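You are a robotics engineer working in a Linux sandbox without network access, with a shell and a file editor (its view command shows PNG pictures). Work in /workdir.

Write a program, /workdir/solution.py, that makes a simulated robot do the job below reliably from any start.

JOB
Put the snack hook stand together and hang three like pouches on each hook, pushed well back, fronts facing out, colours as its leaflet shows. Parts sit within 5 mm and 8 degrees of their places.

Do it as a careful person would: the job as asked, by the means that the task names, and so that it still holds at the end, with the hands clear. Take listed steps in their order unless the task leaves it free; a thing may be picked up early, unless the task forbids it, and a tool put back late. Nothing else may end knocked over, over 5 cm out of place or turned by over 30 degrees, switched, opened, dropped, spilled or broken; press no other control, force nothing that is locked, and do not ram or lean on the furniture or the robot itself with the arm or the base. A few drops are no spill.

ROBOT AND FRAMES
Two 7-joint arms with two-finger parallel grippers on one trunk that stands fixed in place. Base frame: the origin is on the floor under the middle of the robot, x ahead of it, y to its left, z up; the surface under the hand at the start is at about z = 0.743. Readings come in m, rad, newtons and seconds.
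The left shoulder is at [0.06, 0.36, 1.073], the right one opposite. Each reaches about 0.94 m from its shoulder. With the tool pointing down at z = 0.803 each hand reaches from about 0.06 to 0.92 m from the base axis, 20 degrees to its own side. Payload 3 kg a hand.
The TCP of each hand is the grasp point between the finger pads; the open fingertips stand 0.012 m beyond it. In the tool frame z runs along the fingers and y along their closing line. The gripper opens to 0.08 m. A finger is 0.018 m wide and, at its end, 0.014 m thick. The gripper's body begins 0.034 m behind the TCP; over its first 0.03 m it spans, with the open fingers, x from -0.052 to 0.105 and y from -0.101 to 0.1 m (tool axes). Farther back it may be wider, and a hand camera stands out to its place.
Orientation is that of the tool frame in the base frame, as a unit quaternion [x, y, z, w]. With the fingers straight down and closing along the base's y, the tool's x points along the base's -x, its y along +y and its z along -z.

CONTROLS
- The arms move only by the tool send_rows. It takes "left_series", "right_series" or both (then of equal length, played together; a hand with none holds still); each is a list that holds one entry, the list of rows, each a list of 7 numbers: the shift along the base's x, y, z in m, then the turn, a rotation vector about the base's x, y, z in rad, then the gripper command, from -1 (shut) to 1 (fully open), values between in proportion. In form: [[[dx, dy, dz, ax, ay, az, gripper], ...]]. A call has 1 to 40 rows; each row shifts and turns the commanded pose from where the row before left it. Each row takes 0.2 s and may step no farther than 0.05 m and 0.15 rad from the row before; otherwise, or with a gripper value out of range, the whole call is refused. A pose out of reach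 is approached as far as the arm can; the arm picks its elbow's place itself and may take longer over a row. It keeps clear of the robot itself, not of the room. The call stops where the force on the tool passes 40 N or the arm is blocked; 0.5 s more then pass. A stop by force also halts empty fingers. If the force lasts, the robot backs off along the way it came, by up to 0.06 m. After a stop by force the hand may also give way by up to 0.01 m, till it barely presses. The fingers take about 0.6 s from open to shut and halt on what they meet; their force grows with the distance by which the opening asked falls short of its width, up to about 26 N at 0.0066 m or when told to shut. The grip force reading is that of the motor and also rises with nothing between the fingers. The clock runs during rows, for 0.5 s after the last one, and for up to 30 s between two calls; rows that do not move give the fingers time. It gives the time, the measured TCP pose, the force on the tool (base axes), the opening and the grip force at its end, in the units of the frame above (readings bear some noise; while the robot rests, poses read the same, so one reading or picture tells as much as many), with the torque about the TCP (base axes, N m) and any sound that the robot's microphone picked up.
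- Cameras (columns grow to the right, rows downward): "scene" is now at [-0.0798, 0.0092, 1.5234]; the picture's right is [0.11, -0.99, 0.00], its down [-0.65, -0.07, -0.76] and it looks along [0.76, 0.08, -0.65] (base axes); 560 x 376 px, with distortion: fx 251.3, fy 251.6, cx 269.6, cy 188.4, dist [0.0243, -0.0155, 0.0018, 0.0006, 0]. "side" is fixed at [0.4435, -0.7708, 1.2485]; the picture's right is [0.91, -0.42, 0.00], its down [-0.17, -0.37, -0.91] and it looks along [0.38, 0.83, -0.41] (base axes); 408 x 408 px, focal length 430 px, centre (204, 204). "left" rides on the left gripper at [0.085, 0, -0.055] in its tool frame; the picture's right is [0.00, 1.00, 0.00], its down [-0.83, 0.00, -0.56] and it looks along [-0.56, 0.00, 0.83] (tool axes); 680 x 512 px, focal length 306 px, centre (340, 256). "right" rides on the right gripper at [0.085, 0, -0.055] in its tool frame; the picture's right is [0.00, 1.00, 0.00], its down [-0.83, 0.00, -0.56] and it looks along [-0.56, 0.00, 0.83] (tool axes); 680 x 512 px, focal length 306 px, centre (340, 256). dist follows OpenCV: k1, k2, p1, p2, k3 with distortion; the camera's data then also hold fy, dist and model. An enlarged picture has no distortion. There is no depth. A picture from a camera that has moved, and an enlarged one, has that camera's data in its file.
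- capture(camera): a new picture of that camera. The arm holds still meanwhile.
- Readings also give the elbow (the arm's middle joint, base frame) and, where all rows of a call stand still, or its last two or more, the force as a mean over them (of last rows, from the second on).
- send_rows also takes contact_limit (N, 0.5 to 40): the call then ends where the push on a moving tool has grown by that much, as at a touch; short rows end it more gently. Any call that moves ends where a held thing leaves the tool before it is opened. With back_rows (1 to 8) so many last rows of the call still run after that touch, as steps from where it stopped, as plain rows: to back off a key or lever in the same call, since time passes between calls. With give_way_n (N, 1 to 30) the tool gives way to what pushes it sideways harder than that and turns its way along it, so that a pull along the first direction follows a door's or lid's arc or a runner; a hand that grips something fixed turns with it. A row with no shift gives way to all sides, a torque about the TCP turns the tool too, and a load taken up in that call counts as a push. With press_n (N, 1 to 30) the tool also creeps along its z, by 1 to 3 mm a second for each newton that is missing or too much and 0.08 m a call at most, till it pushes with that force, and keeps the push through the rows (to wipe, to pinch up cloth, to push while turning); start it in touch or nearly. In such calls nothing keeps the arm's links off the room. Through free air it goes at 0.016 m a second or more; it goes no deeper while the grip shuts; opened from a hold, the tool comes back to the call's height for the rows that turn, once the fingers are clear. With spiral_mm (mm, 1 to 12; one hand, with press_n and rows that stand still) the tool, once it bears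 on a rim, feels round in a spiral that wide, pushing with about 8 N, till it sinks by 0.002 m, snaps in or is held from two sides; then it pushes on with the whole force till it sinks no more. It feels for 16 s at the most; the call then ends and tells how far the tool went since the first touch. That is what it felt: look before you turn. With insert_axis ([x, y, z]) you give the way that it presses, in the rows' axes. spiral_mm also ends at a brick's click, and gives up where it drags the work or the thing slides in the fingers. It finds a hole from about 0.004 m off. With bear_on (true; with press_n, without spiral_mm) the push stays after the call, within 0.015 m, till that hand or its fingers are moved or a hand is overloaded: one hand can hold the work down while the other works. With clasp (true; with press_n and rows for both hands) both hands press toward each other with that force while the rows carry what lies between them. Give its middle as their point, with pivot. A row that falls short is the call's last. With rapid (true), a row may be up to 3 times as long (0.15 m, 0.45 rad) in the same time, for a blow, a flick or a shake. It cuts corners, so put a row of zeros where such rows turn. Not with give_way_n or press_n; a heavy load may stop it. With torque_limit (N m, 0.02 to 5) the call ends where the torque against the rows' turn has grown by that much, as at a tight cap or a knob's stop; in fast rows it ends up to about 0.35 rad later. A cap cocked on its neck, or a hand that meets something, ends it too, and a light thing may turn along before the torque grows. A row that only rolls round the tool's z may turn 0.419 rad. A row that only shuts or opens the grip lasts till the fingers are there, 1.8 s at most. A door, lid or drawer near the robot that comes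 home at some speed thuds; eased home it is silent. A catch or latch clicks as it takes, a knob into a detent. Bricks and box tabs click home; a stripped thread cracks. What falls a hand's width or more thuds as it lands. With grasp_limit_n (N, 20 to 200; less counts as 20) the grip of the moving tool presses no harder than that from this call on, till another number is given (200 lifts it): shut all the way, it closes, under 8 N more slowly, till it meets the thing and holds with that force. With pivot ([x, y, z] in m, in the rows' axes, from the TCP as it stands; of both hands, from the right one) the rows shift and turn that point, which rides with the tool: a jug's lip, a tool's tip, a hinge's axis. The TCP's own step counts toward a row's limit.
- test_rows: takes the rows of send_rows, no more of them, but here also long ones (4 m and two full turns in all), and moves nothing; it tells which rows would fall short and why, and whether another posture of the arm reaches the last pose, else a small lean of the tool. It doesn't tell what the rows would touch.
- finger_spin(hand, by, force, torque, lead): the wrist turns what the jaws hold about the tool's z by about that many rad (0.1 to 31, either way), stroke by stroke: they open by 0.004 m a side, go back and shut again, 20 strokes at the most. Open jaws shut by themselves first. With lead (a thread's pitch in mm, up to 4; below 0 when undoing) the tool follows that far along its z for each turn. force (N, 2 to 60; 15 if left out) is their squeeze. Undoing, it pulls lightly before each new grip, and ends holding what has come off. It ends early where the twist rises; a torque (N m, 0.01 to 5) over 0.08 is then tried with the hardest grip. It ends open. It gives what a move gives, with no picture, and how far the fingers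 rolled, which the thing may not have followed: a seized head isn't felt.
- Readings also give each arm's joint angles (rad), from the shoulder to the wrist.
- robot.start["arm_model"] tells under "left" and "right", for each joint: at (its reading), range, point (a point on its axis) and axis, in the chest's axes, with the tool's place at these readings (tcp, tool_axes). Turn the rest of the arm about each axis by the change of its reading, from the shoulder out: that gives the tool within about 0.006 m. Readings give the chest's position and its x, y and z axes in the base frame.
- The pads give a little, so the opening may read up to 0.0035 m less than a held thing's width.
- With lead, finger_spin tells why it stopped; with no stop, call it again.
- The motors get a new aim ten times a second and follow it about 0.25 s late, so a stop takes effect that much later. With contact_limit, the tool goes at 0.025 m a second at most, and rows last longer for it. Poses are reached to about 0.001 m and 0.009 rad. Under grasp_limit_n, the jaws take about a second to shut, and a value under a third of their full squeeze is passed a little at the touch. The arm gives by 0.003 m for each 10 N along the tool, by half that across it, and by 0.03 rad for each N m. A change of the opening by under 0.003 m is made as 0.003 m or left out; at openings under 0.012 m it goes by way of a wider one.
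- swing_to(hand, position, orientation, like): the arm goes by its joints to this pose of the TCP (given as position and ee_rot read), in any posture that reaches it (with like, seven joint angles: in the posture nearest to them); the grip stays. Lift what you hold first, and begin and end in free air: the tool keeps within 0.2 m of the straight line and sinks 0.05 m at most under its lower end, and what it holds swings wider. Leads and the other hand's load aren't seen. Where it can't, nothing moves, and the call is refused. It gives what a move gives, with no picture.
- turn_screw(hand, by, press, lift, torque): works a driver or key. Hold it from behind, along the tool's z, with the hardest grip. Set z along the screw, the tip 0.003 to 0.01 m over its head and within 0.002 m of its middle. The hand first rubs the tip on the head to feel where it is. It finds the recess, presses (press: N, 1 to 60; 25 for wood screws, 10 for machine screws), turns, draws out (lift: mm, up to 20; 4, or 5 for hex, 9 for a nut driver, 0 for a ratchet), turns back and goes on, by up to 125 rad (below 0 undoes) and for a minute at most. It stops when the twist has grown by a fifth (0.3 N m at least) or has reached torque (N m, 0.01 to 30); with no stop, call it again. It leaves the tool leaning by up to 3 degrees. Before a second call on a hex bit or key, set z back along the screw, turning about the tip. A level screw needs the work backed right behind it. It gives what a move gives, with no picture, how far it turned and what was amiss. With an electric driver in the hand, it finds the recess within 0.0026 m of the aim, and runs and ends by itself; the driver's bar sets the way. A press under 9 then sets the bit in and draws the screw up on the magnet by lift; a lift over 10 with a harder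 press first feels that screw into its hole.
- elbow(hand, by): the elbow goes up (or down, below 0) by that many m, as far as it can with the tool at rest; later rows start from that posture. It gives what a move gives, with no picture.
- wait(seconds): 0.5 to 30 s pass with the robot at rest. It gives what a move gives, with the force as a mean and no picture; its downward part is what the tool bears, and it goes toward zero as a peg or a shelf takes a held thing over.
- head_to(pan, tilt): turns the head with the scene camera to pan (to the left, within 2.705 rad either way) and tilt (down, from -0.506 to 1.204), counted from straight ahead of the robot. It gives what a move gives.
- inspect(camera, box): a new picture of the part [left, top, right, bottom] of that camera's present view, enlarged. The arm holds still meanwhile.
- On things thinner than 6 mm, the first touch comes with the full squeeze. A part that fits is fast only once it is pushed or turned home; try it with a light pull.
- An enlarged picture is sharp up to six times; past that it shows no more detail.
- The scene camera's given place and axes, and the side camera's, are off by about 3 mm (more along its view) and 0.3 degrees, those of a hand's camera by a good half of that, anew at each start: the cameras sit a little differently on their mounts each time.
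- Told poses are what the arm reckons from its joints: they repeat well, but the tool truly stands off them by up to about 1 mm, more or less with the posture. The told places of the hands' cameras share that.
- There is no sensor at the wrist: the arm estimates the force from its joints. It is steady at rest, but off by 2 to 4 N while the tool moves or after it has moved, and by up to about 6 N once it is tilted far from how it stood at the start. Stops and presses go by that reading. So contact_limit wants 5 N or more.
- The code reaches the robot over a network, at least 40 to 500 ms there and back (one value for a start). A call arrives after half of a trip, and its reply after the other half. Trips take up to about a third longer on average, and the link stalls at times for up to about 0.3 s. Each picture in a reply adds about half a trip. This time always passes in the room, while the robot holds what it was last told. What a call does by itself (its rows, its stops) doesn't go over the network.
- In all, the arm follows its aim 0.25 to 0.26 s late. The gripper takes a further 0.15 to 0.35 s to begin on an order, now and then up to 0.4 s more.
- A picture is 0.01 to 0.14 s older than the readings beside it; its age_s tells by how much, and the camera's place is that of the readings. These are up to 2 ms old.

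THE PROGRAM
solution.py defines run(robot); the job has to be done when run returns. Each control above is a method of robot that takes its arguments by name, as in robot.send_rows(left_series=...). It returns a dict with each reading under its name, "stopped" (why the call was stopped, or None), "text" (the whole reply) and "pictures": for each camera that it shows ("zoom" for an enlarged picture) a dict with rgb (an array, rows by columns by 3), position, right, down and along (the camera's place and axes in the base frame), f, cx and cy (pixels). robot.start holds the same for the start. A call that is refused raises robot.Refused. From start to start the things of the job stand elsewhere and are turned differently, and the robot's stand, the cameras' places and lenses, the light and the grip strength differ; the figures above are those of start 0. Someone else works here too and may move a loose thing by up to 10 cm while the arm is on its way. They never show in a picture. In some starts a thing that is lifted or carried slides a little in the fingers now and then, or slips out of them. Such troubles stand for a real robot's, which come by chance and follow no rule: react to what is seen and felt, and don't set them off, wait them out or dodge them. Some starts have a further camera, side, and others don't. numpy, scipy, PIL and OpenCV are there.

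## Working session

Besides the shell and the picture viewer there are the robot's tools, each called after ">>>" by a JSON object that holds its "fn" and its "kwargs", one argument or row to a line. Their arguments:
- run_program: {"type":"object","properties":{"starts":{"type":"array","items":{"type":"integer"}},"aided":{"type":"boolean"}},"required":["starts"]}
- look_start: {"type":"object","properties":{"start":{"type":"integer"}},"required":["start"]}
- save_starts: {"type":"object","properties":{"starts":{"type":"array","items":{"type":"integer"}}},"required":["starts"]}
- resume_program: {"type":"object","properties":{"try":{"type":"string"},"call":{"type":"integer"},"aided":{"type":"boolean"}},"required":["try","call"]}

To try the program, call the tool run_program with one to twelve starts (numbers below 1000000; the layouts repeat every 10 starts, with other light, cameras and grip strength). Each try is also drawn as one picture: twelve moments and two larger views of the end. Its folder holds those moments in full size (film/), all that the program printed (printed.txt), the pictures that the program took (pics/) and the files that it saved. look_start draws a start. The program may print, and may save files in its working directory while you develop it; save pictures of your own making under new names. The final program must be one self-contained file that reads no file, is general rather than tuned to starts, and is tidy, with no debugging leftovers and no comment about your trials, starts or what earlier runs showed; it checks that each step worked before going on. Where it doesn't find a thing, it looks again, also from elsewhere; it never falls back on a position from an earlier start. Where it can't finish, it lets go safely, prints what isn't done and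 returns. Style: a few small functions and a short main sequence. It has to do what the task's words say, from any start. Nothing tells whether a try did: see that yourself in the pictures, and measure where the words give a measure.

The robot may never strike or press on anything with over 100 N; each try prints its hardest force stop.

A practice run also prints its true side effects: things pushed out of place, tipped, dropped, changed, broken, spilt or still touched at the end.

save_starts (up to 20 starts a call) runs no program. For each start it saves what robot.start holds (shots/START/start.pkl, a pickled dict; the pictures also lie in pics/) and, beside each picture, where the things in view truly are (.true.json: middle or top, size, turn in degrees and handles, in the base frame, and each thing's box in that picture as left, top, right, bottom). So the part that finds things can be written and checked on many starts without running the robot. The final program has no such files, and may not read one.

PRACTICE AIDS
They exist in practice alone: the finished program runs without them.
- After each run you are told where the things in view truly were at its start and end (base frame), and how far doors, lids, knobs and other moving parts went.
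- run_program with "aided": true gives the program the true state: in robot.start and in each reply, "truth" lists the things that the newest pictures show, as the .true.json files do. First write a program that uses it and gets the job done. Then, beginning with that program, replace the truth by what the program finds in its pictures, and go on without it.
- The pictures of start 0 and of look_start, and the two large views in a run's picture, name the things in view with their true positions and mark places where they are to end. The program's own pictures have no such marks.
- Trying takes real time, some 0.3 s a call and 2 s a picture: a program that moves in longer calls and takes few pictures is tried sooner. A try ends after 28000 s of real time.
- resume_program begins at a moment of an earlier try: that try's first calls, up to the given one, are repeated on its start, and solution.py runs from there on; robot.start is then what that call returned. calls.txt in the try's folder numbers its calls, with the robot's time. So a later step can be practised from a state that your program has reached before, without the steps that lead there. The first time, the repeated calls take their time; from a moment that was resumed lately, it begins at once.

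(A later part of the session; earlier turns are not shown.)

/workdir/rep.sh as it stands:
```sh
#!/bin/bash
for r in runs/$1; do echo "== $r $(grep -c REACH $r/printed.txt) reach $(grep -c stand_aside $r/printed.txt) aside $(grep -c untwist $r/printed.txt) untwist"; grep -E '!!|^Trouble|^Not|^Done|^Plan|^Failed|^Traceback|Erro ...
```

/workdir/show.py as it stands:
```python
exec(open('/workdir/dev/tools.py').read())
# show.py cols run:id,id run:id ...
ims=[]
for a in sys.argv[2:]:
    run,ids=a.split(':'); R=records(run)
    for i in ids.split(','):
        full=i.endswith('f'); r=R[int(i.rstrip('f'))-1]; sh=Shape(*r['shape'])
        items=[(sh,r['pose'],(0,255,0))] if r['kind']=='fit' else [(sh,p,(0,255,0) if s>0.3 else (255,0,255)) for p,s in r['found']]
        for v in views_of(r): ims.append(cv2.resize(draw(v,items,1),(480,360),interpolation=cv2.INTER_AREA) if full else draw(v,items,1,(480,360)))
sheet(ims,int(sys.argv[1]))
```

>>> {"fn": "run_program", "kwargs": {
  "starts": [100,101,102,103,104,105,106,107,108,109],
  "aided": true
}}

```text
start 100: the program ran to its end; ended at 818 s after 602 calls; force stops 0; side effects: none; picture: runs/038_start100/film.png
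truly, at the start (base frame, m): hook stand base middle [0.741, 0.129, 0.752], turned -91.0 degrees; square upright middle [0.65, 0.613, 0.845], turned -79.0 degrees; square upright middle [0.662, 0.554, 0.845], turned -79.0 degrees; cross bar middle [0.913, 0.342, 0.749], turned -104.0 degrees; display hook middle [0.67, 0.424, 0.767], turned -57.0 degrees; pea snack pouch middle [0.733, -0.219, 0.794], turned -81.0 degrees; pea snack pouch middle [0.798, -0.283, 0.794], turned -81.0 degrees; pea snack pouch middle [0.831, -0.131, 0.794], turned -81.0 degrees; display hook middle [0.697, 0.382, 0.767], turned -57.0 degrees; haw sweet pouch middle [0.743, -0.291, 0.794], turned -81.0 degrees; haw sweet pouch middle [0.776, -0.139, 0.794], turned -81.0 degrees; haw sweet pouch middle [0.841, -0.203, 0.794], turned -81.0 degrees; display hook middle [0.725, 0.34, 0.767], turned -57.0 degrees; peanut snack pouch middle [0.722, -0.147, 0.794], turned -81.0 degrees; peanut snack pouch middle [0.787, -0.211, 0.794], turned -81.0 degrees; peanut snack pouch middle [0.852, -0.275, 0.794], turned -81.0 degrees
truly, at the end (base frame, m): hook stand base middle [0.743, 0.084, 0.752], turned -88.0 degrees; square upright middle [0.786, 0.221, 0.842], turned -88.0 degrees; square upright middle [0.794, -0.049, 0.842], turned -88.0 degrees; cross bar middle [0.787, 0.085, 0.934], turned 92.0 degrees; display hook middle [0.735, 0.164, 0.928], turned -88.0 degrees; pea snack pouch middle [0.767, 0.165, 0.877], turned -88.0 degrees; pea snack pouch middle [0.75, 0.165, 0.875], turned -88.0 degrees; pea snack pouch middle [0.729, 0.163, 0.872], turned -88.0 degrees; display hook middle [0.737, 0.084, 0.928], turned -88.0 degrees; haw sweet pouch middle [0.769, 0.086, 0.877],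 turned -88.0 degrees; haw sweet pouch middle [0.752, 0.086, 0.875], turned -88.0 degrees; haw sweet pouch middle [0.731, 0.083, 0.872], turned -88.0 degrees; display hook middle [0.739, 0.003, 0.928], turned -88.0 degrees; peanut snack pouch middle [0.772, 0.005, 0.877], turned -88.0 degrees; peanut snack pouch middle [0.755, 0.004, 0.875], turned -88.0 degrees; peanut snack pouch middle [0.735, 0.003, 0.872], turned -88.0 degrees

start 101: the program ran to its end; ended at 885 s after 632 calls; force stops 0; side effects: none; picture: runs/038_start101/film.png
truly, at the start (base frame, m): hook stand base middle [0.783, 0.034, 0.763], turned -93.0 degrees; square upright middle [0.74, 0.528, 0.856], turned -64.0 degrees; square upright middle [0.767, 0.474, 0.856], turned -64.0 degrees; cross bar middle [0.923, 0.383, 0.76], turned -68.0 degrees; display hook middle [0.765, 0.353, 0.777], turned -121.0 degrees; pea snack pouch middle [0.745, -0.285, 0.805], turned -101.0 degrees; pea snack pouch middle [0.785, -0.368, 0.805], turned -101.0 degrees; pea snack pouch middle [0.868, -0.236, 0.805], turned -101.0 degrees; display hook middle [0.739, 0.31, 0.777], turned -121.0 degrees; haw sweet pouch middle [0.731, -0.357, 0.805], turned -101.0 degrees; haw sweet pouch middle [0.814, -0.225, 0.805], turned -101.0 degrees; haw sweet pouch middle [0.853, -0.307, 0.805], turned -101.0 degrees; display hook middle [0.713, 0.267, 0.777], turned -121.0 degrees; peanut snack pouch middle [0.76, -0.214, 0.805], turned -101.0 degrees; peanut snack pouch middle [0.799, -0.296, 0.805], turned -101.0 degrees; peanut snack pouch middle [0.839, -0.379, 0.805], turned -101.0 degrees
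truly, at the end (base frame, m): hook stand base middle [0.737, 0.056, 0.763], turned -93.0 degrees; square upright middle [0.792, 0.188, 0.852], turned -93.0 degrees; square upright middle [0.776, -0.082, 0.852], turned -93.0 degrees; cross bar middle [0.781, 0.053, 0.944], turned 87.0 degrees; display hook middle [0.736, 0.136, 0.938], turned -93.0 degrees; pea snack pouch middle [0.767, 0.134, 0.887], turned -93.0 degrees; pea snack pouch middle [0.749, 0.134, 0.885], turned -93.0 degrees; pea snack pouch middle [0.728, 0.135, 0.882], turned -94.0 degrees; display hook middle [0.731, 0.056, 0.938], turned -93.0 degrees; haw sweet pouch middle [0.762, 0.055, 0.887], turned -93.0 degrees; haw sweet pouch middle [0.744, 0.055, 0.885], turned -93.0 degrees; haw sweet pouch middle [0.723, 0.055, 0.882], turned -94.0 degrees; display hook middle [0.727, -0.024, 0.938], turned -93.0 degrees; peanut snack pouch middle [0.758, -0.027, 0.887], turned -93.0 degrees; peanut snack pouch middle [0.74, -0.026, 0.885], turned -93.0 degrees; peanut snack pouch middle [0.72, -0.025, 0.883], turned -93.0 degrees

start 102: the program ran to its end; ended at 989 s after 638 calls; force stops 0; side effects: none; picture: runs/038_start102/film.png
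truly, at the start (base frame, m): hook stand base middle [0.719, 0.016, 0.762], turned -89.0 degrees; square upright middle [0.813, 0.467, 0.855], turned -110.0 degrees; square upright middle [0.792, 0.41, 0.855], turned -110.0 degrees; cross bar middle [0.918, 0.356, 0.759], turned -84.0 degrees; display hook middle [0.751, 0.322, 0.776], turned -100.0 degrees; pea snack pouch middle [0.769, -0.284, 0.804], turned -115.0 degrees; pea snack pouch middle [0.787, -0.374, 0.804], turned -115.0 degrees; pea snack pouch middle [0.899, -0.265, 0.804], turned -115.0 degrees; display hook middle [0.743, 0.273, 0.776], turned -100.0 degrees; haw sweet pouch middle [0.738, -0.35, 0.804], turned -115.0 degrees; haw sweet pouch middle [0.849, -0.241, 0.804], turned -115.0 degrees; haw sweet pouch middle [0.868, -0.331, 0.804], turned -115.0 degrees; display hook middle [0.735, 0.224, 0.776], turned -100.0 degrees; peanut snack pouch middle [0.799, -0.218, 0.804], turned -115.0 degrees; peanut snack pouch middle [0.818, -0.307, 0.804], turned -115.0 degrees; peanut snack pouch middle [0.837, -0.397, 0.804], turned -115.0 degrees
truly, at the end (base frame, m): hook stand base middle [0.719, 0.016, 0.762], turned -89.0 degrees; square upright middle [0.765, 0.151, 0.851], turned -89.0 degrees; square upright middle [0.768, -0.119, 0.851], turned -89.0 degrees; cross bar middle [0.764, 0.016, 0.943], turned 91.0 degrees; display hook middle [0.713, 0.095, 0.938], turned -89.0 degrees; pea snack pouch middle [0.743, 0.095, 0.886], turned -89.0 degrees; pea snack pouch middle [0.726, 0.097, 0.884], turned -90.0 degrees; pea snack pouch middle [0.657, -0.004, 0.783], turned -123.0 degrees; display hook middle [0.714, 0.015, 0.937], turned -89.0 degrees; haw sweet pouch middle [0.743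, 0.017, 0.886], turned -89.0 degrees; haw sweet pouch middle [0.726, 0.016, 0.884], turned -90.0 degrees; haw sweet pouch middle [0.705, 0.015, 0.881], turned -90.0 degrees; display hook middle [0.715, -0.065, 0.937], turned -89.0 degrees; peanut snack pouch middle [0.745, -0.064, 0.886], turned -90.0 degrees; peanut snack pouch middle [0.728, -0.065, 0.884], turned -89.0 degrees; peanut snack pouch middle [0.707, -0.064, 0.881], turned -89.0 degrees

start 103: the program ran to its end; ended at 898 s after 651 calls; force stops 0; side effects: none; picture: runs/038_start103/film.png
truly, at the start (base frame, m): hook stand base middle [0.815, 0.141, 0.764], turned -82.0 degrees; square upright middle [0.657, 0.586, 0.857], turned -111.0 degrees; square upright middle [0.636, 0.53, 0.857], turned -111.0 degrees; cross bar middle [0.947, 0.402, 0.761], turned -101.0 degrees; display hook middle [0.579, 0.415, 0.778], turned -72.0 degrees; pea snack pouch middle [0.694, -0.189, 0.806], turned -73.0 degrees; pea snack pouch middle [0.768, -0.243, 0.806], turned -73.0 degrees; pea snack pouch middle [0.779, -0.087, 0.806], turned -73.0 degrees; display hook middle [0.594, 0.368, 0.778], turned -72.0 degrees; haw sweet pouch middle [0.715, -0.259, 0.806], turned -73.0 degrees; haw sweet pouch middle [0.726, -0.103, 0.806], turned -73.0 degrees; haw sweet pouch middle [0.8, -0.157, 0.806], turned -73.0 degrees; display hook middle [0.61, 0.32, 0.778], turned -72.0 degrees; peanut snack pouch middle [0.673, -0.119, 0.806], turned -73.0 degrees; peanut snack pouch middle [0.747, -0.173, 0.806], turned -73.0 degrees; peanut snack pouch middle [0.821, -0.227, 0.806], turned -73.0 degrees
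truly, at the end (base frame, m): hook stand base middle [0.714, 0.13, 0.764], turned -83.0 degrees; square upright middle [0.744, 0.27, 0.853], turned -83.0 degrees; square upright middle [0.778, 0.001, 0.853], turned -83.0 degrees; cross bar middle [0.758, 0.135, 0.945], turned 97.0 degrees; display hook middle [0.699, 0.209, 0.939], turned -83.0 degrees; pea snack pouch middle [0.73, 0.212, 0.888], turned -83.0 degrees; pea snack pouch middle [0.712, 0.21, 0.886], turned -83.0 degrees; pea snack pouch middle [0.691, 0.207, 0.883], turned -83.0 degrees; display hook middle [0.709, 0.129, 0.939], turned -83.0 degrees; haw sweet pouch middle [0.741, 0.132, 0.888], turned -83.0 degrees; haw sweet pouch middle [0.723, 0.13, 0.886], turned -83.0 degrees; haw sweet pouch middle [0.701, 0.126, 0.883], turned -83.0 degrees; display hook middle [0.719, 0.05, 0.939], turned -83.0 degrees; peanut snack pouch middle [0.748, 0.053, 0.888], turned -83.0 degrees; peanut snack pouch middle [0.731, 0.05, 0.886], turned -83.0 degrees; peanut snack pouch middle [0.711, 0.048, 0.883], turned -83.0 degrees

start 104: the program ran to its end; ended at 1279 s after 788 calls; force stops 0; side effects: none; picture: runs/038_start104/film.png
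truly, at the start (base frame, m): hook stand base middle [0.808, 0.138, 0.751], turned -90.0 degrees; square upright middle [0.734, 0.606, 0.844], turned -108.0 degrees; square upright middle [0.716, 0.549, 0.844], turned -108.0 degrees; cross bar middle [0.846, 0.477, 0.748], turned -81.0 degrees; display hook middle [0.671, 0.454, 0.765], turned -82.0 degrees; pea snack pouch middle [0.657, -0.177, 0.793], turned -88.0 degrees; pea snack pouch middle [0.715, -0.248, 0.793], turned -88.0 degrees; pea snack pouch middle [0.765, -0.101, 0.793], turned -88.0 degrees; display hook middle [0.678, 0.405, 0.765], turned -82.0 degrees; haw sweet pouch middle [0.66, -0.25, 0.793], turned -88.0 degrees; haw sweet pouch middle [0.71, -0.103, 0.793], turned -88.0 degrees; haw sweet pouch middle [0.767, -0.174, 0.793], turned -88.0 degrees; display hook middle [0.685, 0.355, 0.765], turned -82.0 degrees; peanut snack pouch middle [0.655, -0.104, 0.793], turned -88.0 degrees; peanut snack pouch middle [0.712, -0.176, 0.793], turned -88.0 degrees; peanut snack pouch middle [0.77, -0.247, 0.793], turned -88.0 degrees
truly, at the end (base frame, m): hook stand base middle [0.713, 0.131, 0.751], turned -82.0 degrees; square upright middle [0.742, 0.272, 0.84], turned -82.0 degrees; square upright middle [0.778, 0.004, 0.84], turned -82.0 degrees; cross bar middle [0.757, 0.137, 0.932], turned 98.0 degrees; display hook middle [0.697, 0.209, 0.926], turned -82.0 degrees; pea snack pouch middle [0.727, 0.216, 0.875], turned -82.0 degrees; pea snack pouch middle [0.709, 0.213, 0.873], turned -82.0 degrees; pea snack pouch middle [0.69, 0.211, 0.87], turned -83.0 degrees; display hook middle [0.708, 0.13, 0.926], turned -82.0 degrees; haw sweet pouch middle [0.74, 0.137, 0.875], turned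 -82.0 degrees; haw sweet pouch middle [0.722, 0.134, 0.873], turned -82.0 degrees; haw sweet pouch middle [0.699, 0.13, 0.87], turned -82.0 degrees; display hook middle [0.719, 0.051, 0.926], turned -82.0 degrees; peanut snack pouch middle [0.748, 0.057, 0.875], turned -82.0 degrees; peanut snack pouch middle [0.73, 0.055, 0.873], turned -82.0 degrees; peanut snack pouch middle [0.711, 0.052, 0.87], turned -83.0 degrees

start 105: the program ran to its end; ended at 1531 s after 918 calls; force stops 0; side effects: none; picture: runs/038_start105/film.png
truly, at the start (base frame, m): hook stand base middle [0.751, 0.128, 0.757], turned -84.0 degrees; square upright middle [0.538, 0.449, 0.85], turned -72.0 degrees; square upright middle [0.556, 0.392, 0.85], turned -72.0 degrees; cross bar middle [0.876, 0.328, 0.754], turned -70.0 degrees; display hook middle [0.697, 0.418, 0.771], turned -70.0 degrees; pea snack pouch middle [0.69, -0.236, 0.799], turned -84.0 degrees; pea snack pouch middle [0.752, -0.304, 0.799], turned -84.0 degrees; pea snack pouch middle [0.793, -0.153, 0.799], turned -84.0 degrees; display hook middle [0.714, 0.371, 0.771], turned -70.0 degrees; haw sweet pouch middle [0.697, -0.309, 0.799], turned -84.0 degrees; haw sweet pouch middle [0.738, -0.158, 0.799], turned -84.0 degrees; haw sweet pouch middle [0.8, -0.226, 0.799], turned -84.0 degrees; display hook middle [0.731, 0.324, 0.771], turned -70.0 degrees; peanut snack pouch middle [0.684, -0.163, 0.799], turned -84.0 degrees; peanut snack pouch middle [0.745, -0.231, 0.799], turned -84.0 degrees; peanut snack pouch middle [0.806, -0.299, 0.799], turned -84.0 degrees
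truly, at the end (base frame, m): hook stand base middle [0.742, 0.102, 0.757], turned -86.0 degrees; square upright middle [0.779, 0.24, 0.846], turned -86.0 degrees; square upright middle [0.799, -0.029, 0.846], turned 4.0 degrees; cross bar middle [0.786, 0.105, 0.938], turned -86.0 degrees; display hook middle [0.73, 0.181, 0.932], turned -86.0 degrees; pea snack pouch middle [0.76, 0.184, 0.881], turned -86.0 degrees; pea snack pouch middle [0.742, 0.182, 0.879], turned -86.0 degrees; pea snack pouch middle [0.722, 0.181, 0.876], turned -86.0 degrees; display hook middle [0.736, 0.102, 0.932], turned -86.0 degrees; haw sweet pouch middle [0.768, 0.106, 0.881], turned -86.0 degrees; haw sweet pouch middle [0.75, 0.104, 0.879], turned -85.0 degrees; haw sweet pouch middle [0.728, 0.102, 0.876], turned -86.0 degrees; display hook middle [0.742, 0.021, 0.932], turned -86.0 degrees; peanut snack pouch middle [0.772, 0.025, 0.881], turned -86.0 degrees; peanut snack pouch middle [0.755, 0.023, 0.879], turned -86.0 degrees; peanut snack pouch middle [0.734, 0.021, 0.876], turned -86.0 degrees

start 106: the program ran to its end; ended at 1028 s after 706 calls; force stops 0; side effects: none; picture: runs/038_start106/film.png
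truly, at the start (base frame, m): hook stand base middle [0.772, 0.027, 0.761], turned -92.0 degrees; square upright middle [0.781, 0.536, 0.854], turned -108.0 degrees; square upright middle [0.762, 0.479, 0.854], turned -108.0 degrees; cross bar middle [0.886, 0.425, 0.758], turned -86.0 degrees; display hook middle [0.692, 0.344, 0.776], turned -69.0 degrees; pea snack pouch middle [0.765, -0.284, 0.803], turned -110.0 degrees; pea snack pouch middle [0.792, -0.372, 0.803], turned -110.0 degrees; pea snack pouch middle [0.894, -0.254, 0.803], turned -110.0 degrees; display hook middle [0.71, 0.297, 0.776], turned -69.0 degrees; haw sweet pouch middle [0.74, -0.353, 0.803], turned -110.0 degrees; haw sweet pouch middle [0.842, -0.235, 0.803], turned -110.0 degrees; haw sweet pouch middle [0.868, -0.322, 0.803], turned -110.0 degrees; display hook middle [0.728, 0.251, 0.776], turned -69.0 degrees; peanut snack pouch middle [0.791, -0.216, 0.803], turned -110.0 degrees; peanut snack pouch middle [0.817, -0.303, 0.803], turned -110.0 degrees; peanut snack pouch middle [0.843, -0.391, 0.803], turned -110.0 degrees
truly, at the end (base frame, m): hook stand base middle [0.733, 0.051, 0.761], turned -91.0 degrees; square upright middle [0.782, 0.185, 0.851], turned -91.0 degrees; square upright middle [0.778, -0.085, 0.851], turned -91.0 degrees; cross bar middle [0.777, 0.05, 0.943], turned 89.0 degrees; display hook middle [0.728, 0.13, 0.937], turned -91.0 degrees; pea snack pouch middle [0.758, 0.128, 0.885], turned -91.0 degrees; pea snack pouch middle [0.74, 0.129, 0.883], turned -91.0 degrees; pea snack pouch middle [0.719, 0.13, 0.881], turned -91.0 degrees; display hook middle [0.727, 0.05, 0.937], turned -91.0 degrees; haw sweet pouch middle [0.758, 0.048, 0.886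], turned -91.0 degrees; haw sweet pouch middle [0.739, 0.048, 0.883], turned -91.0 degrees; haw sweet pouch middle [0.717, 0.048, 0.881], turned -91.0 degrees; display hook middle [0.726, -0.03, 0.937], turned -91.0 degrees; peanut snack pouch middle [0.754, -0.031, 0.885], turned -91.0 degrees; peanut snack pouch middle [0.737, -0.031, 0.883], turned -91.0 degrees; peanut snack pouch middle [0.716, -0.031, 0.881], turned -91.0 degrees

start 107: the program ran to its end; ended at 808 s after 585 calls; force stops 0; side effects: none; picture: runs/038_start107/film.png
truly, at the start (base frame, m): hook stand base middle [0.713, 0.061, 0.768], turned -73.0 degrees; square upright middle [0.711, 0.561, 0.861], turned -83.0 degrees; square upright middle [0.718, 0.501, 0.861], turned -83.0 degrees; cross bar middle [0.926, 0.33, 0.765], turned -92.0 degrees; display hook middle [0.669, 0.372, 0.782], turned -94.0 degrees; pea snack pouch middle [0.716, -0.286, 0.81], turned -91.0 degrees; pea snack pouch middle [0.769, -0.361, 0.81], turned -91.0 degrees; pea snack pouch middle [0.828, -0.216, 0.81], turned -91.0 degrees; display hook middle [0.665, 0.322, 0.782], turned -94.0 degrees; haw sweet pouch middle [0.714, -0.359, 0.81], turned -91.0 degrees; haw sweet pouch middle [0.773, -0.215, 0.81], turned -91.0 degrees; haw sweet pouch middle [0.826, -0.289, 0.81], turned -91.0 degrees; display hook middle [0.662, 0.272, 0.782], turned -94.0 degrees; peanut snack pouch middle [0.718, -0.213, 0.81], turned -91.0 degrees; peanut snack pouch middle [0.771, -0.288, 0.81], turned -91.0 degrees; peanut snack pouch middle [0.824, -0.362, 0.81], turned -91.0 degrees
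truly, at the end (base frame, m): hook stand base middle [0.713, 0.061, 0.768], turned -73.0 degrees; square upright middle [0.719, 0.204, 0.857], turned -73.0 degrees; square upright middle [0.797, -0.055, 0.857], turned -73.0 degrees; cross bar middle [0.755, 0.073, 0.949], turned 107.0 degrees; display hook middle [0.684, 0.136, 0.943], turned -73.0 degrees; pea snack pouch middle [0.715, 0.148, 0.892], turned -73.0 degrees; pea snack pouch middle [0.699, 0.139, 0.89], turned -73.0 degrees; pea snack pouch middle [0.679, 0.134, 0.887], turned -73.0 degrees; display hook middle [0.708, 0.059, 0.943], turned -73.0 degrees; haw sweet pouch middle [0.738, 0.07, 0.892], turned -73.0 degrees; haw sweet pouch middle [0.721, 0.065, 0.89], turned -74.0 degrees; haw sweet pouch middle [0.701, 0.058, 0.887], turned -73.0 degrees; display hook middle [0.731, -0.018, 0.943], turned -73.0 degrees; peanut snack pouch middle [0.762, -0.007, 0.892], turned -73.0 degrees; peanut snack pouch middle [0.745, -0.013, 0.89], turned -73.0 degrees; peanut snack pouch middle [0.725, -0.018, 0.887], turned -73.0 degrees

start 108: the program ran to its end; ended at 1146 s after 728 calls; force stops 0; side effects: none; picture: runs/038_start108/film.png
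truly, at the start (base frame, m): hook stand base middle [0.793, -0.021, 0.752], turned -82.0 degrees; square upright middle [0.651, 0.46, 0.845], turned -106.0 degrees; square upright middle [0.635, 0.403, 0.845], turned -106.0 degrees; cross bar middle [0.794, 0.347, 0.749], turned -97.0 degrees; display hook middle [0.669, 0.317, 0.767], turned -93.0 degrees; pea snack pouch middle [0.712, -0.341, 0.794], turned -77.0 degrees; pea snack pouch middle [0.782, -0.4, 0.794], turned -77.0 degrees; pea snack pouch middle [0.803, -0.245, 0.794], turned -77.0 degrees; display hook middle [0.667, 0.267, 0.767], turned -93.0 degrees; haw sweet pouch middle [0.729, -0.412, 0.794], turned -77.0 degrees; haw sweet pouch middle [0.75, -0.258, 0.794], turned -77.0 degrees; haw sweet pouch middle [0.819, -0.316, 0.794], turned -77.0 degrees; display hook middle [0.665, 0.217, 0.767], turned -93.0 degrees; peanut snack pouch middle [0.696, -0.27, 0.794], turned -77.0 degrees; peanut snack pouch middle [0.766, -0.329, 0.794], turned -77.0 degrees; peanut snack pouch middle [0.836, -0.388, 0.794], turned -77.0 degrees
truly, at the end (base frame, m): hook stand base middle [0.709, 0.012, 0.752], turned -88.0 degrees; square upright middle [0.75, 0.149, 0.842], turned -88.0 degrees; square upright middle [0.761, -0.121, 0.842], turned -88.0 degrees; cross bar middle [0.753, 0.014, 0.934], turned -88.0 degrees; display hook middle [0.7, 0.091, 0.928], turned -88.0 degrees; pea snack pouch middle [0.73, 0.093, 0.877], turned -87.0 degrees; pea snack pouch middle [0.713, 0.093, 0.874], turned -87.0 degrees; pea snack pouch middle [0.691, 0.091, 0.872], turned -88.0 degrees; display hook middle [0.703, 0.011, 0.928], turned -88.0 degrees; haw sweet pouch middle [0.733, 0.01, 0.876], turned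 -88.0 degrees; haw sweet pouch middle [0.715, 0.013, 0.874], turned -88.0 degrees; haw sweet pouch middle [0.694, 0.009, 0.872], turned -88.0 degrees; display hook middle [0.706, -0.068, 0.928], turned -88.0 degrees; peanut snack pouch middle [0.737, -0.067, 0.877], turned -88.0 degrees; peanut snack pouch middle [0.72, -0.07, 0.874], turned -88.0 degrees; peanut snack pouch middle [0.698, -0.071, 0.872], turned -87.0 degrees

start 109: the program ran to its end; ended at 924 s after 605 calls; force stops 0; side effects: none; picture: runs/038_start109/film.png
truly, at the start (base frame, m): hook stand base middle [0.781, 0.002, 0.765], turned -98.0 degrees; square upright middle [0.688, 0.448, 0.858], turned -99.0 degrees; square upright middle [0.679, 0.389, 0.858], turned -99.0 degrees; cross bar middle [0.909, 0.331, 0.762], turned -99.0 degrees; display hook middle [0.756, 0.319, 0.779], turned -87.0 degrees; pea snack pouch middle [0.768, -0.331, 0.807], turned -113.0 degrees; pea snack pouch middle [0.789, -0.42, 0.807], turned -113.0 degrees; pea snack pouch middle [0.898, -0.309, 0.807], turned -113.0 degrees; display hook middle [0.758, 0.269, 0.779], turned -87.0 degrees; haw sweet pouch middle [0.738, -0.398, 0.807], turned -113.0 degrees; haw sweet pouch middle [0.848, -0.287, 0.807], turned -113.0 degrees; haw sweet pouch middle [0.868, -0.376, 0.807], turned -113.0 degrees; display hook middle [0.76, 0.219, 0.779], turned -87.0 degrees; peanut snack pouch middle [0.797, -0.265, 0.807], turned -113.0 degrees; peanut snack pouch middle [0.818, -0.354, 0.807], turned -113.0 degrees; peanut snack pouch middle [0.839, -0.443, 0.807], turned -113.0 degrees
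truly, at the end (base frame, m): hook stand base middle [0.728, 0.036, 0.765], turned -95.0 degrees; square upright middle [0.787, 0.167, 0.854], turned -95.0 degrees; square upright middle [0.763, -0.102, 0.854], turned -95.0 degrees; cross bar middle [0.772, 0.032, 0.946], turned -95.0 degrees; display hook middle [0.73, 0.117, 0.94], turned -95.0 degrees; pea snack pouch middle [0.762, 0.117, 0.889], turned -95.0 degrees; pea snack pouch middle [0.744, 0.117, 0.887], turned -95.0 degrees; pea snack pouch middle [0.723, 0.119, 0.885], turned -95.0 degrees; display hook middle [0.723, 0.036, 0.94], turned -95.0 degrees; haw sweet pouch middle [0.754, 0.036, 0.889], turned -95.0 degrees; haw sweet pouch middle [0.737, 0.037, 0.887], turned -95.0 degrees; haw sweet pouch middle [0.716, 0.038, 0.885], turned -95.0 degrees; display hook middle [0.716, -0.044, 0.94], turned -95.0 degrees; peanut snack pouch middle [0.748, -0.044, 0.889], turned -95.0 degrees; peanut snack pouch middle [0.731, -0.042, 0.887], turned -95.0 degrees; peanut snack pouch middle [0.709, -0.041, 0.885], turned -95.0 degrees
```

```bash
cd /workdir; ./rep.sh '038*' 150
```

```text
== runs/038_start100 0 reach 13 aside 2 untwist
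Plan #100 11s cross bar left w35 from [913. 342. 15.] tilt 0 tool 27 -> [620. 225.] yaw 0 tilt 0 tool 26
Done. 0
== runs/038_start101 0 reach 13 aside 0 untwist
Plan #100 10s cross bar left w35 from [924. 383. 14.] tilt 0 tool 27 -> [620. 375.] yaw 0 tilt 0 tool 26
Plan #181 7s hook left w11 from [715. 267. 25.] tilt 2 tool 45 -> [660. 450.] yaw -89 tilt 0 tool 44
Done. 0
== runs/038_start102 0 reach 22 aside 0 untwist
Plan #64 12s cross bar left w35 from [917. 356. 14.] tilt 0 tool 26 -> [660. 375.] yaw -29 tilt 0 tool 27
 #131 218s L fetch/pick/rise n5 p[657.5 376.8 815.7] F[-1.6 -1.3 0.1] w0.0 J[0.3 0.6 -0.4 1.9 0.6 0.9 -2.5] STOP !!stopped in row 5 (left hand): the h
 #511 763s R attempt/hang_pouch/thread n4 p[658.2 76.3 942.9] F[0.2 2. -1.7] w0.0 J[0.3 0.7 0.3 1.5 0.1 0.8 -1.1] STOP !!stopped in row 4 (right hand)
Trouble with pouch 7 green 0: the green pouch lies where it cannot be gripped
Trouble with pouch 7 green 0: the green pouch lies where it cannot be gripped
Trouble with pouch 7 green 0: the green pouch lies where it cannot be gripped
Failed pouch 7 green 0
Trouble with pouch 7 green 1: the green pouch lies where it cannot be gripped
Trouble with pouch 7 green 1: the green pouch lies where it cannot be gripped
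Trouble with pouch 7 green 1: the green pouch lies where it cannot be gripped
Trouble with pouch 7 green 1: the green pouch lies where it cannot be gripped
Failed pouch 7 green 1
Not done: 1
== runs/038_start103 0 reach 15 aside 3 untwist
Plan #130 11s cross bar left w35 from [948. 404. 14.] tilt 0 tool 44 -> [580. 75.] yaw 0 tilt 0 tool 45
FIT 109 pick yellow pouch 0.36 err[1. -4.4 -0.2 -0.3 0. 0. ] tilt 0 !!OFF
FIT 129 pick green pouch 0.00 err[37.7 23. 0.2 0.9 0. 0. ] tilt 0 !!OFF
Trouble with pouch 9 green 0: the green pouch is not where it should be
RANK 134 sightings green pouch 1s 0.54 0.53 0.29 0.23 0.20 err[1.5 -0.7 -2.9 -179.7 0.9 -0.5] tilt 0 !!OFF
RANK 135 sightings green pouch 2s 0.54 0.54 0.53 0.53 0.21 err[1.5 -0.7 -2.9 -179.6 0.8 -0.6] tilt 0 !!OFF
RANK 136 sightings green pouch 2s 0.54 0.54 0.53 0.53 0.18 errc[0.6 -0.2 -3.8] tilt 178/0 yaw -163/15 !!OFF
FIT 137 pick green pouch 0.45 err[3. 2.7 -3.8 -0.4 1.8 0.5] tilt 0 !!OFF
Done. 0
== runs/038_start104 0 reach 22 aside 3 untwist
Plan #146 12s cross bar left w35 from [846. 476. 13.] tilt 0 tool 8 -> [580. 525.] yaw 0 tilt 0 tool 9
 #158 239s L shift/put_down/travel n8 p[845.4 475.4 899.2] F[-1.6 -0.4 -1.8] w4.0 J[-0. 0.9 -0.2 1.2 0.1 0.9 -3.2] STOP !!stopped in row 4 (left hand)
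Plan #182 12s cross bar left w35 from [847. 474. 13.] tilt 0 tool 8 -> [620. 600.] yaw 150 tilt 0 tool 9
Trouble with the cross bar: the grasp missed the cross bar
 #500 815s R fetch/pick/rise n5 p[709.1 -124.6 894.8] F[-1.2 1.2 0.5] w0.0 J[0.4 0.6 -0.1 1.7 0.5 0.8 -1.7] STOP !!stopped in row 5 (right hand): the 
RANK 119 sightings red pouch 7s 0.69 0.69 0.68 0.68 0.65 errc[-1. 0.6 -0.3] tilt 179/0 yaw -178/2 !!OFF
RANK 120 sightings red pouch 2s 0.52 0.51 0.25 0.19 0.18 errc[-0.4 -0.1 -0.3] tilt 179/0 yaw -178/2 !!OFF
Plan #524 15s red pouch right w2 from [708. -107. 61.] tilt 0 tool 0 -> [620. 0.] yaw 0 tilt 0 tool 0
FIT 131 pick yellow pouch 0.36 err[0.7 -5. -0.3 0.1 0. 0. ] tilt 0 !!OFF
FIT 143 thread green pouch 0.65 err[3. -2.9 -2.2 -0.3 -0.1 0.2] tilt 0 !!OFF
Done. 0
== runs/038_start105 0 reach 46 aside 7 untwist
 #78 108s L mount/fetch/travel n16 p[642.9 197. 991.3] F[-1.1 -0.1 -0.3] w0.0 J[0.2 0.1 0. 2.3 -0.8 0.3 1.2] STOP !!stopped in row 8 (left hand): the 
Plan #101 20s upright left w16 from [643. 135. 6.] tilt 90 tool 0 -> [580. 150.] yaw -89 tilt 89 tool 0
Plan #130 15s upright left w16 from [581. 150. 6.] tilt 89 tool 44 -> [620. 150.] yaw 0 tilt 0 tool 45
 #138 255s L make_ready/shift/rise n5 p[580.8 69.5 788.4] F[-0.8 -0.3 -1.1] w0.0 J[0.3 0.9 0.4 1.5 -0.9 1.5 -0.4] STOP !!stopped in row 5 (left hand):
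Plan #164 12s upright left w16 from [582. 149. 6.] tilt 89 tool 44 -> [620. 150.] yaw 0 tilt 0 tool 45
Trouble with the right upright: the grasp missed the upright
Plan #200 14s upright left w16 from [535. 76. 5.] tilt 90 tool 36 -> [660. -75.] yaw 29 tilt 0 tool 54
Plan #266 10s cross bar left w35 from [875. 327. 12.] tilt 0 tool 8 -> [620. 300.] yaw 180 tilt 0 tool 8
 #419 770s L mount/fetch/travel n9 p[740.6 327.7 966.5] F[0.6 2.2 -0.6] w0.0 J[0.1 0.5 -0.2 1.7 0.6 0.9 -1.7] STOP !!stopped in row 4 (left hand): the
Plan #444 15s hook left w11 from [655. 343. 7.] tilt 90 tool 9 -> [660. 375.] yaw -89 tilt 89 tool 8
Plan #470 11s hook left w11 from [663. 375. 5.] tilt 74 tool 29 -> [660. 300.] yaw 150 tilt 0 tool 45
FIT 110 seat hook 0.87 err[-3.1 0.9 -4.6 -0.2 5.5 2. ] tilt 5 !!OFF
 #817 1378s R fetch/pick/rise n5 p[803.5 -246.9 892.1] F[-0.4 -0.4 -1.1] w0.0 J[0.4 0.9 -0.5 1.2 0.8 1.2 -1.9] STOP !!stopped in row 4 (right hand): t
RANK 153 sightings red pouch 4s 0.74 0.74 0.73 0.73 0.72 errc[0.2 0.3 0. ] tilt 179/0 yaw -173/6 !!OFF
RANK 154 sightings red pouch 1s 0.55 0.55 0.27 0.22 0.19 errc[0.1 0.7 -1.6] tilt 179/0 yaw -173/6 !!OFF
Done. 0
== runs/038_start106 0 reach 14 aside 3 untwist
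Plan #99 11s cross bar left w35 from [886. 423. 12.] tilt 0 tool 17 -> [660. 525.] yaw 0 tilt 0 tool 17
FIT 43 seat upright 0.86 err[-2.8 -2.6 2.8 -0.8 0.1 -0.1] tilt 0 !!OFF
FIT 46 seat upright 0.80 err[-3.1 -3.2 1.1 -0.5 0.4 -0.2] tilt 0 !!OFF
Trouble with the cross bar: the cross bar would not go home
FIT 83 register cross bar 0.73 err[-1.8 -3.8 -2.7 0.2 0. 0. ] tilt 0 !!OFF
FIT 86 register cross bar 0.70 err[-1.9 -3.9 -2.6 0.1 0. 0. ] tilt 0 !!OFF
FIT 90 register cross bar 0.64 err[-2.6 -4.5 -2.1 0.2 0. 0. ] tilt 0 !!OFF
FIT 93 register cross bar 0.67 err[-2.8 -4.3 -2.1 0.2 0. 0. ] tilt 0 !!OFF
FIT 95 pick yellow pouch 0.39 err[-0.8 -8. 1.4 -1.1 0. 0. ] tilt 0 !!OFF
FIT 100 pick green pouch 0.42 err[-0.3 -8.2 1.4 -0.5 0. 0. ] tilt 0 !!OFF
FIT 105 pick red pouch 0.51 err[0.4 -4.4 1.5 -0.7 0. 0. ] tilt 0 !!OFF
FIT 109 push_back red pouch 0.51 err[-0.3 -1.7 -4.4 -0.3 -3. -1.1] tilt 2 !!OFF
FIT 110 pick red pouch 0.48 err[-0.3 -4.4 1.6 -0.7 0. 0. ] tilt 0 !!OFF
FIT 114 push_back red pouch 0.57 err[0.9 -5.5 -1.4 3.8 0.8 3.1] tilt 3 !!OFF
FIT 115 pick yellow pouch 0.38 err[0. -9.5 1.4 -0.1 0. 0. ] tilt 0 !!OFF
FIT 120 pick green pouch 0.00 err[-57.9 -151. 1.7 0.3 0. 0. ] tilt 0 !!OFF
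Trouble with pouch 6 green 0: the green pouch is not where it should be
RANK 123 sightings green pouch 2s 0.38 0.33 0.24 0.22 0.21 errc[3.4 5.6 -21.5] tilt 15/13 yaw -2/0 !!OFF
RANK 124 sightings green pouch 4s 0.49 0.49 0.38 0.37 0.36 errc[-0.8 5.6 -19.6] tilt 163/13 yaw 168/0 !!OFF
RANK 125 sightings green pouch 2s 0.43 0.43 0.28 0.26 0.24 errc[-2.5 -1.8 -3.9] tilt 165/13 yaw 179/0 !!OFF
RANK 126 sightings green pouch 2s 0.49 0.48 0.42 0.41 0.16 err[-0.4 -12.4 -5.2 0.8 2.6 14.4] tilt 13 !!OFF
RANK 127 sightings green pouch 2s 0.49 0.48 0.42 0.41 0.16 err[-0.4 -12.4 -5.2 0.9 2.6 14.4] tilt 13 !!OFF
Plan #522 15s green pouch right w2 from [696. -119. 57.] tilt 14 tool 6 -> [700. -150.] yaw 0 tilt 0 tool 9
RANK 128 sightings green pouch 2s 0.43 0.42 0.41 0.25 0.19 err[-0.7 -2.7 -4.5 -1.4 -0.3 0.8] tilt 0 !!OFF
RANK 129 sightings green pouch 2s 0.44 0.42 0.36 0.35 0.14 err[-0.6 -2.6 -4.6 -1.5 -0.3 0.9] tilt 0 !!OFF
RANK 130 sightings green pouch 2s 0.44 0.42 0.36 0.35 0.14 err[-0.6 -2.6 -4.5 -1.5 -0.2 0.8] tilt 0 !!OFF
FIT 131 pick green pouch 0.58 err[2.1 0.5 -4.8 -0.9 -0.3 0.8] tilt 0 !!OFF
FIT 136 pick green pouch 0.46 err[-0.5 -7.8 1.5 -0.5 0. 0. ] tilt 0 !!OFF
FIT 141 pick red pouch 0.47 err[-0.1 -5. 1.6 -0.3 0. 0. ] tilt 0 !!OFF
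FIT 146 pick yellow pouch 0.47 err[0.1 -6.4 1.4 -1.3 0. 0. ] tilt 0 !!OFF
Done. 0
== runs/038_start107 0 reach 12 aside 2 untwist
Plan #72 11s cross bar left w35 from [926. 330. 14.] tilt 0 tool 26 -> [780. 450.] yaw -89 tilt 0 tool 27
FIT 69 pick yellow pouch 0.41 err[1.9 -6.3 0.1 -1.4 0. 0. ] tilt 0 !!OFF
FIT 89 pick yellow pouch 0.39 err[1.6 -5.8 0.1 -0.5 0. 0. ] tilt 0 !!OFF
FIT 99 pick green pouch 0.46 err[1.2 -5.3 0.1 -1.3 0. 0. ] tilt 0 !!OFF
Done. 0
== runs/038_start108 0 reach 20 aside 4 untwist
Plan #156 12s cross bar left w35 from [795. 347. 14.] tilt 0 tool 0 -> [780. 375.] yaw 180 tilt 0 tool 0
FIT 84 pick yellow pouch 0.31 err[-0.4 -6. 1.1 -0.7 0. 0. ] tilt 0 !!OFF
FIT 89 pick green pouch 0.36 err[-0.1 -6.7 1.1 0.5 0. 0. ] tilt 0 !!OFF
FIT 104 pick yellow pouch 0.31 err[0.5 -6.2 1. 0.1 0. 0. ] tilt 0 !!OFF
 #477 730s R attempt/hang_pouch/thread n5 p[617.6 -156. 940.4] F[-0.3 -1.1 1.3] w0.0 J[0.6 0.3 -0.3 2.1 0.5 0.8 -1.7] STOP !!stopped in row 4 (right h
Plan #501 15s yellow pouch right w2 from [613. -280. 31.] tilt 88 tool 43 -> [660. -375.] yaw 0 tilt 0 tool 45
RANK 112 sightings yellow pouch 1s 0.44 0.44 0.44 0.27 0.21 err[-0.5 -0.3 -3.5 -178.8 -2.8 -1.2] tilt 0 !!OFF
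RANK 113 sightings yellow pouch 2s 0.44 0.44 0.40 0.40 0.14 err[-0.5 -0.3 -3.5 -178.8 -2.8 -1.1] tilt 0 !!OFF
RANK 114 sightings yellow pouch 2s 0.44 0.44 0.40 0.40 0.13 err[-0.5 -0.3 -3.5 -178.8 -2.8 -1.2] tilt 0 !!OFF
FIT 120 pick green pouch 0.53 err[-0.6 -4.8 1. -0.2 0. 0. ] tilt 0 !!OFF
FIT 125 pick green pouch 0.35 err[0. -6. 1.1 -0.2 0. 0. ] tilt 0 !!OFF
FIT 135 pick yellow pouch 0.47 err[0. -4.4 1. -1. 0. 0. ] tilt 0 !!OFF
Done. 0
== runs/038_start109 0 reach 9 aside 0 untwist
Plan #97 11s cross bar left w35 from [908. 331. 12.] tilt 0 tool 18 -> [620. 300.] yaw 180 tilt 0 tool 17
Done. 0
```

```bash
cd /workdir && for r in 034 037 038; do echo $r $(cat runs/${r}_*/printed.txt | grep -E "^FIT.* pick [a-z]* pouch" | wc -l) $(cat runs/${r}_*/printed.txt | grep -E "^FIT.* pick [a-z]* pouch" | grep -c OFF); done; grep -E "^FIT.* pick [a-z]* pouch|^RANK.* search [a-z]* pouch|FIT.*calib" runs/038_start106/printed.txt | sed -E 's/  */ /g'; python show.py 3 '038_start106:95,100,115' 038_start103:129 038_start108:84,104
```

```text
034 79 5
037 92 13
038 95 23
FIT 1 calibrate finger pad 0.76 at [ 574.8 -228.2 1103.9 179.9 -0.2 -179.8] d [-0.9 1.1 -2.7 0. 0. -0. ] 
FIT 2 calibrate finger pad 0.75 at [ 573.2 328.7 1100.1 180. 0.1 180. ] d [ 0.5 -0.8 1.1 0. 0. 0. ] 
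RANK 8 search green pouch 1s 0.72 0.72 0.56 0.55 0.37 at [ 787. -375.1 847.7 -21.3 0. 0. ] err[-3.7 -4.7 1.7 -1.3 0. 0. ] tilt 0 !!OFF
RANK 9 search red pouch 1s 0.76 0.66 0.54 0.53 0.42 at [ 735. -355.9 847.7 -18.6 0. 0. ] err[-3.7 -4.5 1.7 1.4 0. 0. ] tilt 0 !!OFF
RANK 10 search yellow pouch 2s 0.67 0.65 0.51 0.49 0.35 at [ 785.7 -221.6 847.7 -19.6 0. 0. ] err[-3. -7.1 1.7 0.4 0. 0. ] tilt 0 !!OFF
FIT 95 pick yellow pouch 0.39 at [ 787.5 -223.2 847.4 -21.1 0. 0. ] d [ 2.2 -0.9 -0.3 -1.4 0. 0. ] err[-0.8 -8. 1.4 -1.1 0. 0. ] tilt 0 !!OFF
FIT 100 pick green pouch 0.42 at [ 761.9 -291.6 847.4 -20.5 0. 0. ] d [ 1.5 -3.8 -0.3 -0.9 0. 0. ] err[-0.3 -8.2 1.4 -0.5 0. 0. ] tilt 0 !!OFF
FIT 105 pick red pouch 0.51 at [ 737.9 -357.3 847.5 -20.7 0. 0. ] d [ 3.2 -0.3 -0.2 -1. 0. 0. ] err[ 0.4 -4.4 1.5 -0.7 0. 0. ] tilt 0 !!OFF
FIT 110 pick red pouch 0.48 at [ 840.3 -239. 847.6 -20.7 0. 0. ] d [ 3.1 1.1 -0.1 -1. 0. 0. ] err[-0.3 -4.4 1.6 -0.7 0. 0. ] tilt 0 !!OFF
FIT 115 pick yellow pouch 0.38 at [ 812.8 -312. 847.4 -20.1 0. 0. ] d [ 3.6 -4.2 -0.3 -0.4 0. 0. ] err[ 0. -9.5 1.4 -0.1 0. 0. ] tilt 0 !!OFF
FIT 120 pick green pouch 0.00 at [ 787. -375.1 847.7 -19.7 0. 0. ] d [ 0. -0. 0. 0. 0. 0.] err[ -57.9 -151. 1.7 0.3 0. 0. ] tilt 0 !!OFF
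FIT 131 pick green pouch 0.58 at [ 705.1 -147.5 838.2 -0.9 -0.3 0.8] d [ 2.7 3.2 -0.3 0.6 0. -0. ] err[ 2.1 0.5 -4.8 -0.9 -0.3 0.8] tilt 0 !!OFF
FIT 136 pick green pouch 0.46 at [ 889.9 -260.2 847.5 -20.5 0. 0. ] d [ 2.7 -0.8 -0.2 -0.9 0. 0. ] err[-0.5 -7.8 1.5 -0.5 0. 0. ] tilt 0 !!OFF
FIT 141 pick red pouch 0.47 at [ 866.2 -326.7 847.6 -20.3 0. 0. ] d [ 2.9 0.5 -0.1 -0.6 0. 0. ] err[-0.1 -5. 1.6 -0.3 0. 0. ] tilt 0 !!OFF
FIT 146 pick yellow pouch 0.47 at [ 839.9 -396.1 847.4 -21.3 0. 0. ] d [ 2.2 -1.7 -0.3 -1.6 0. 0. ] err[ 0.1 -6.4 1.4 -1.3 0. 0. ] tilt 0 !!OFF
```

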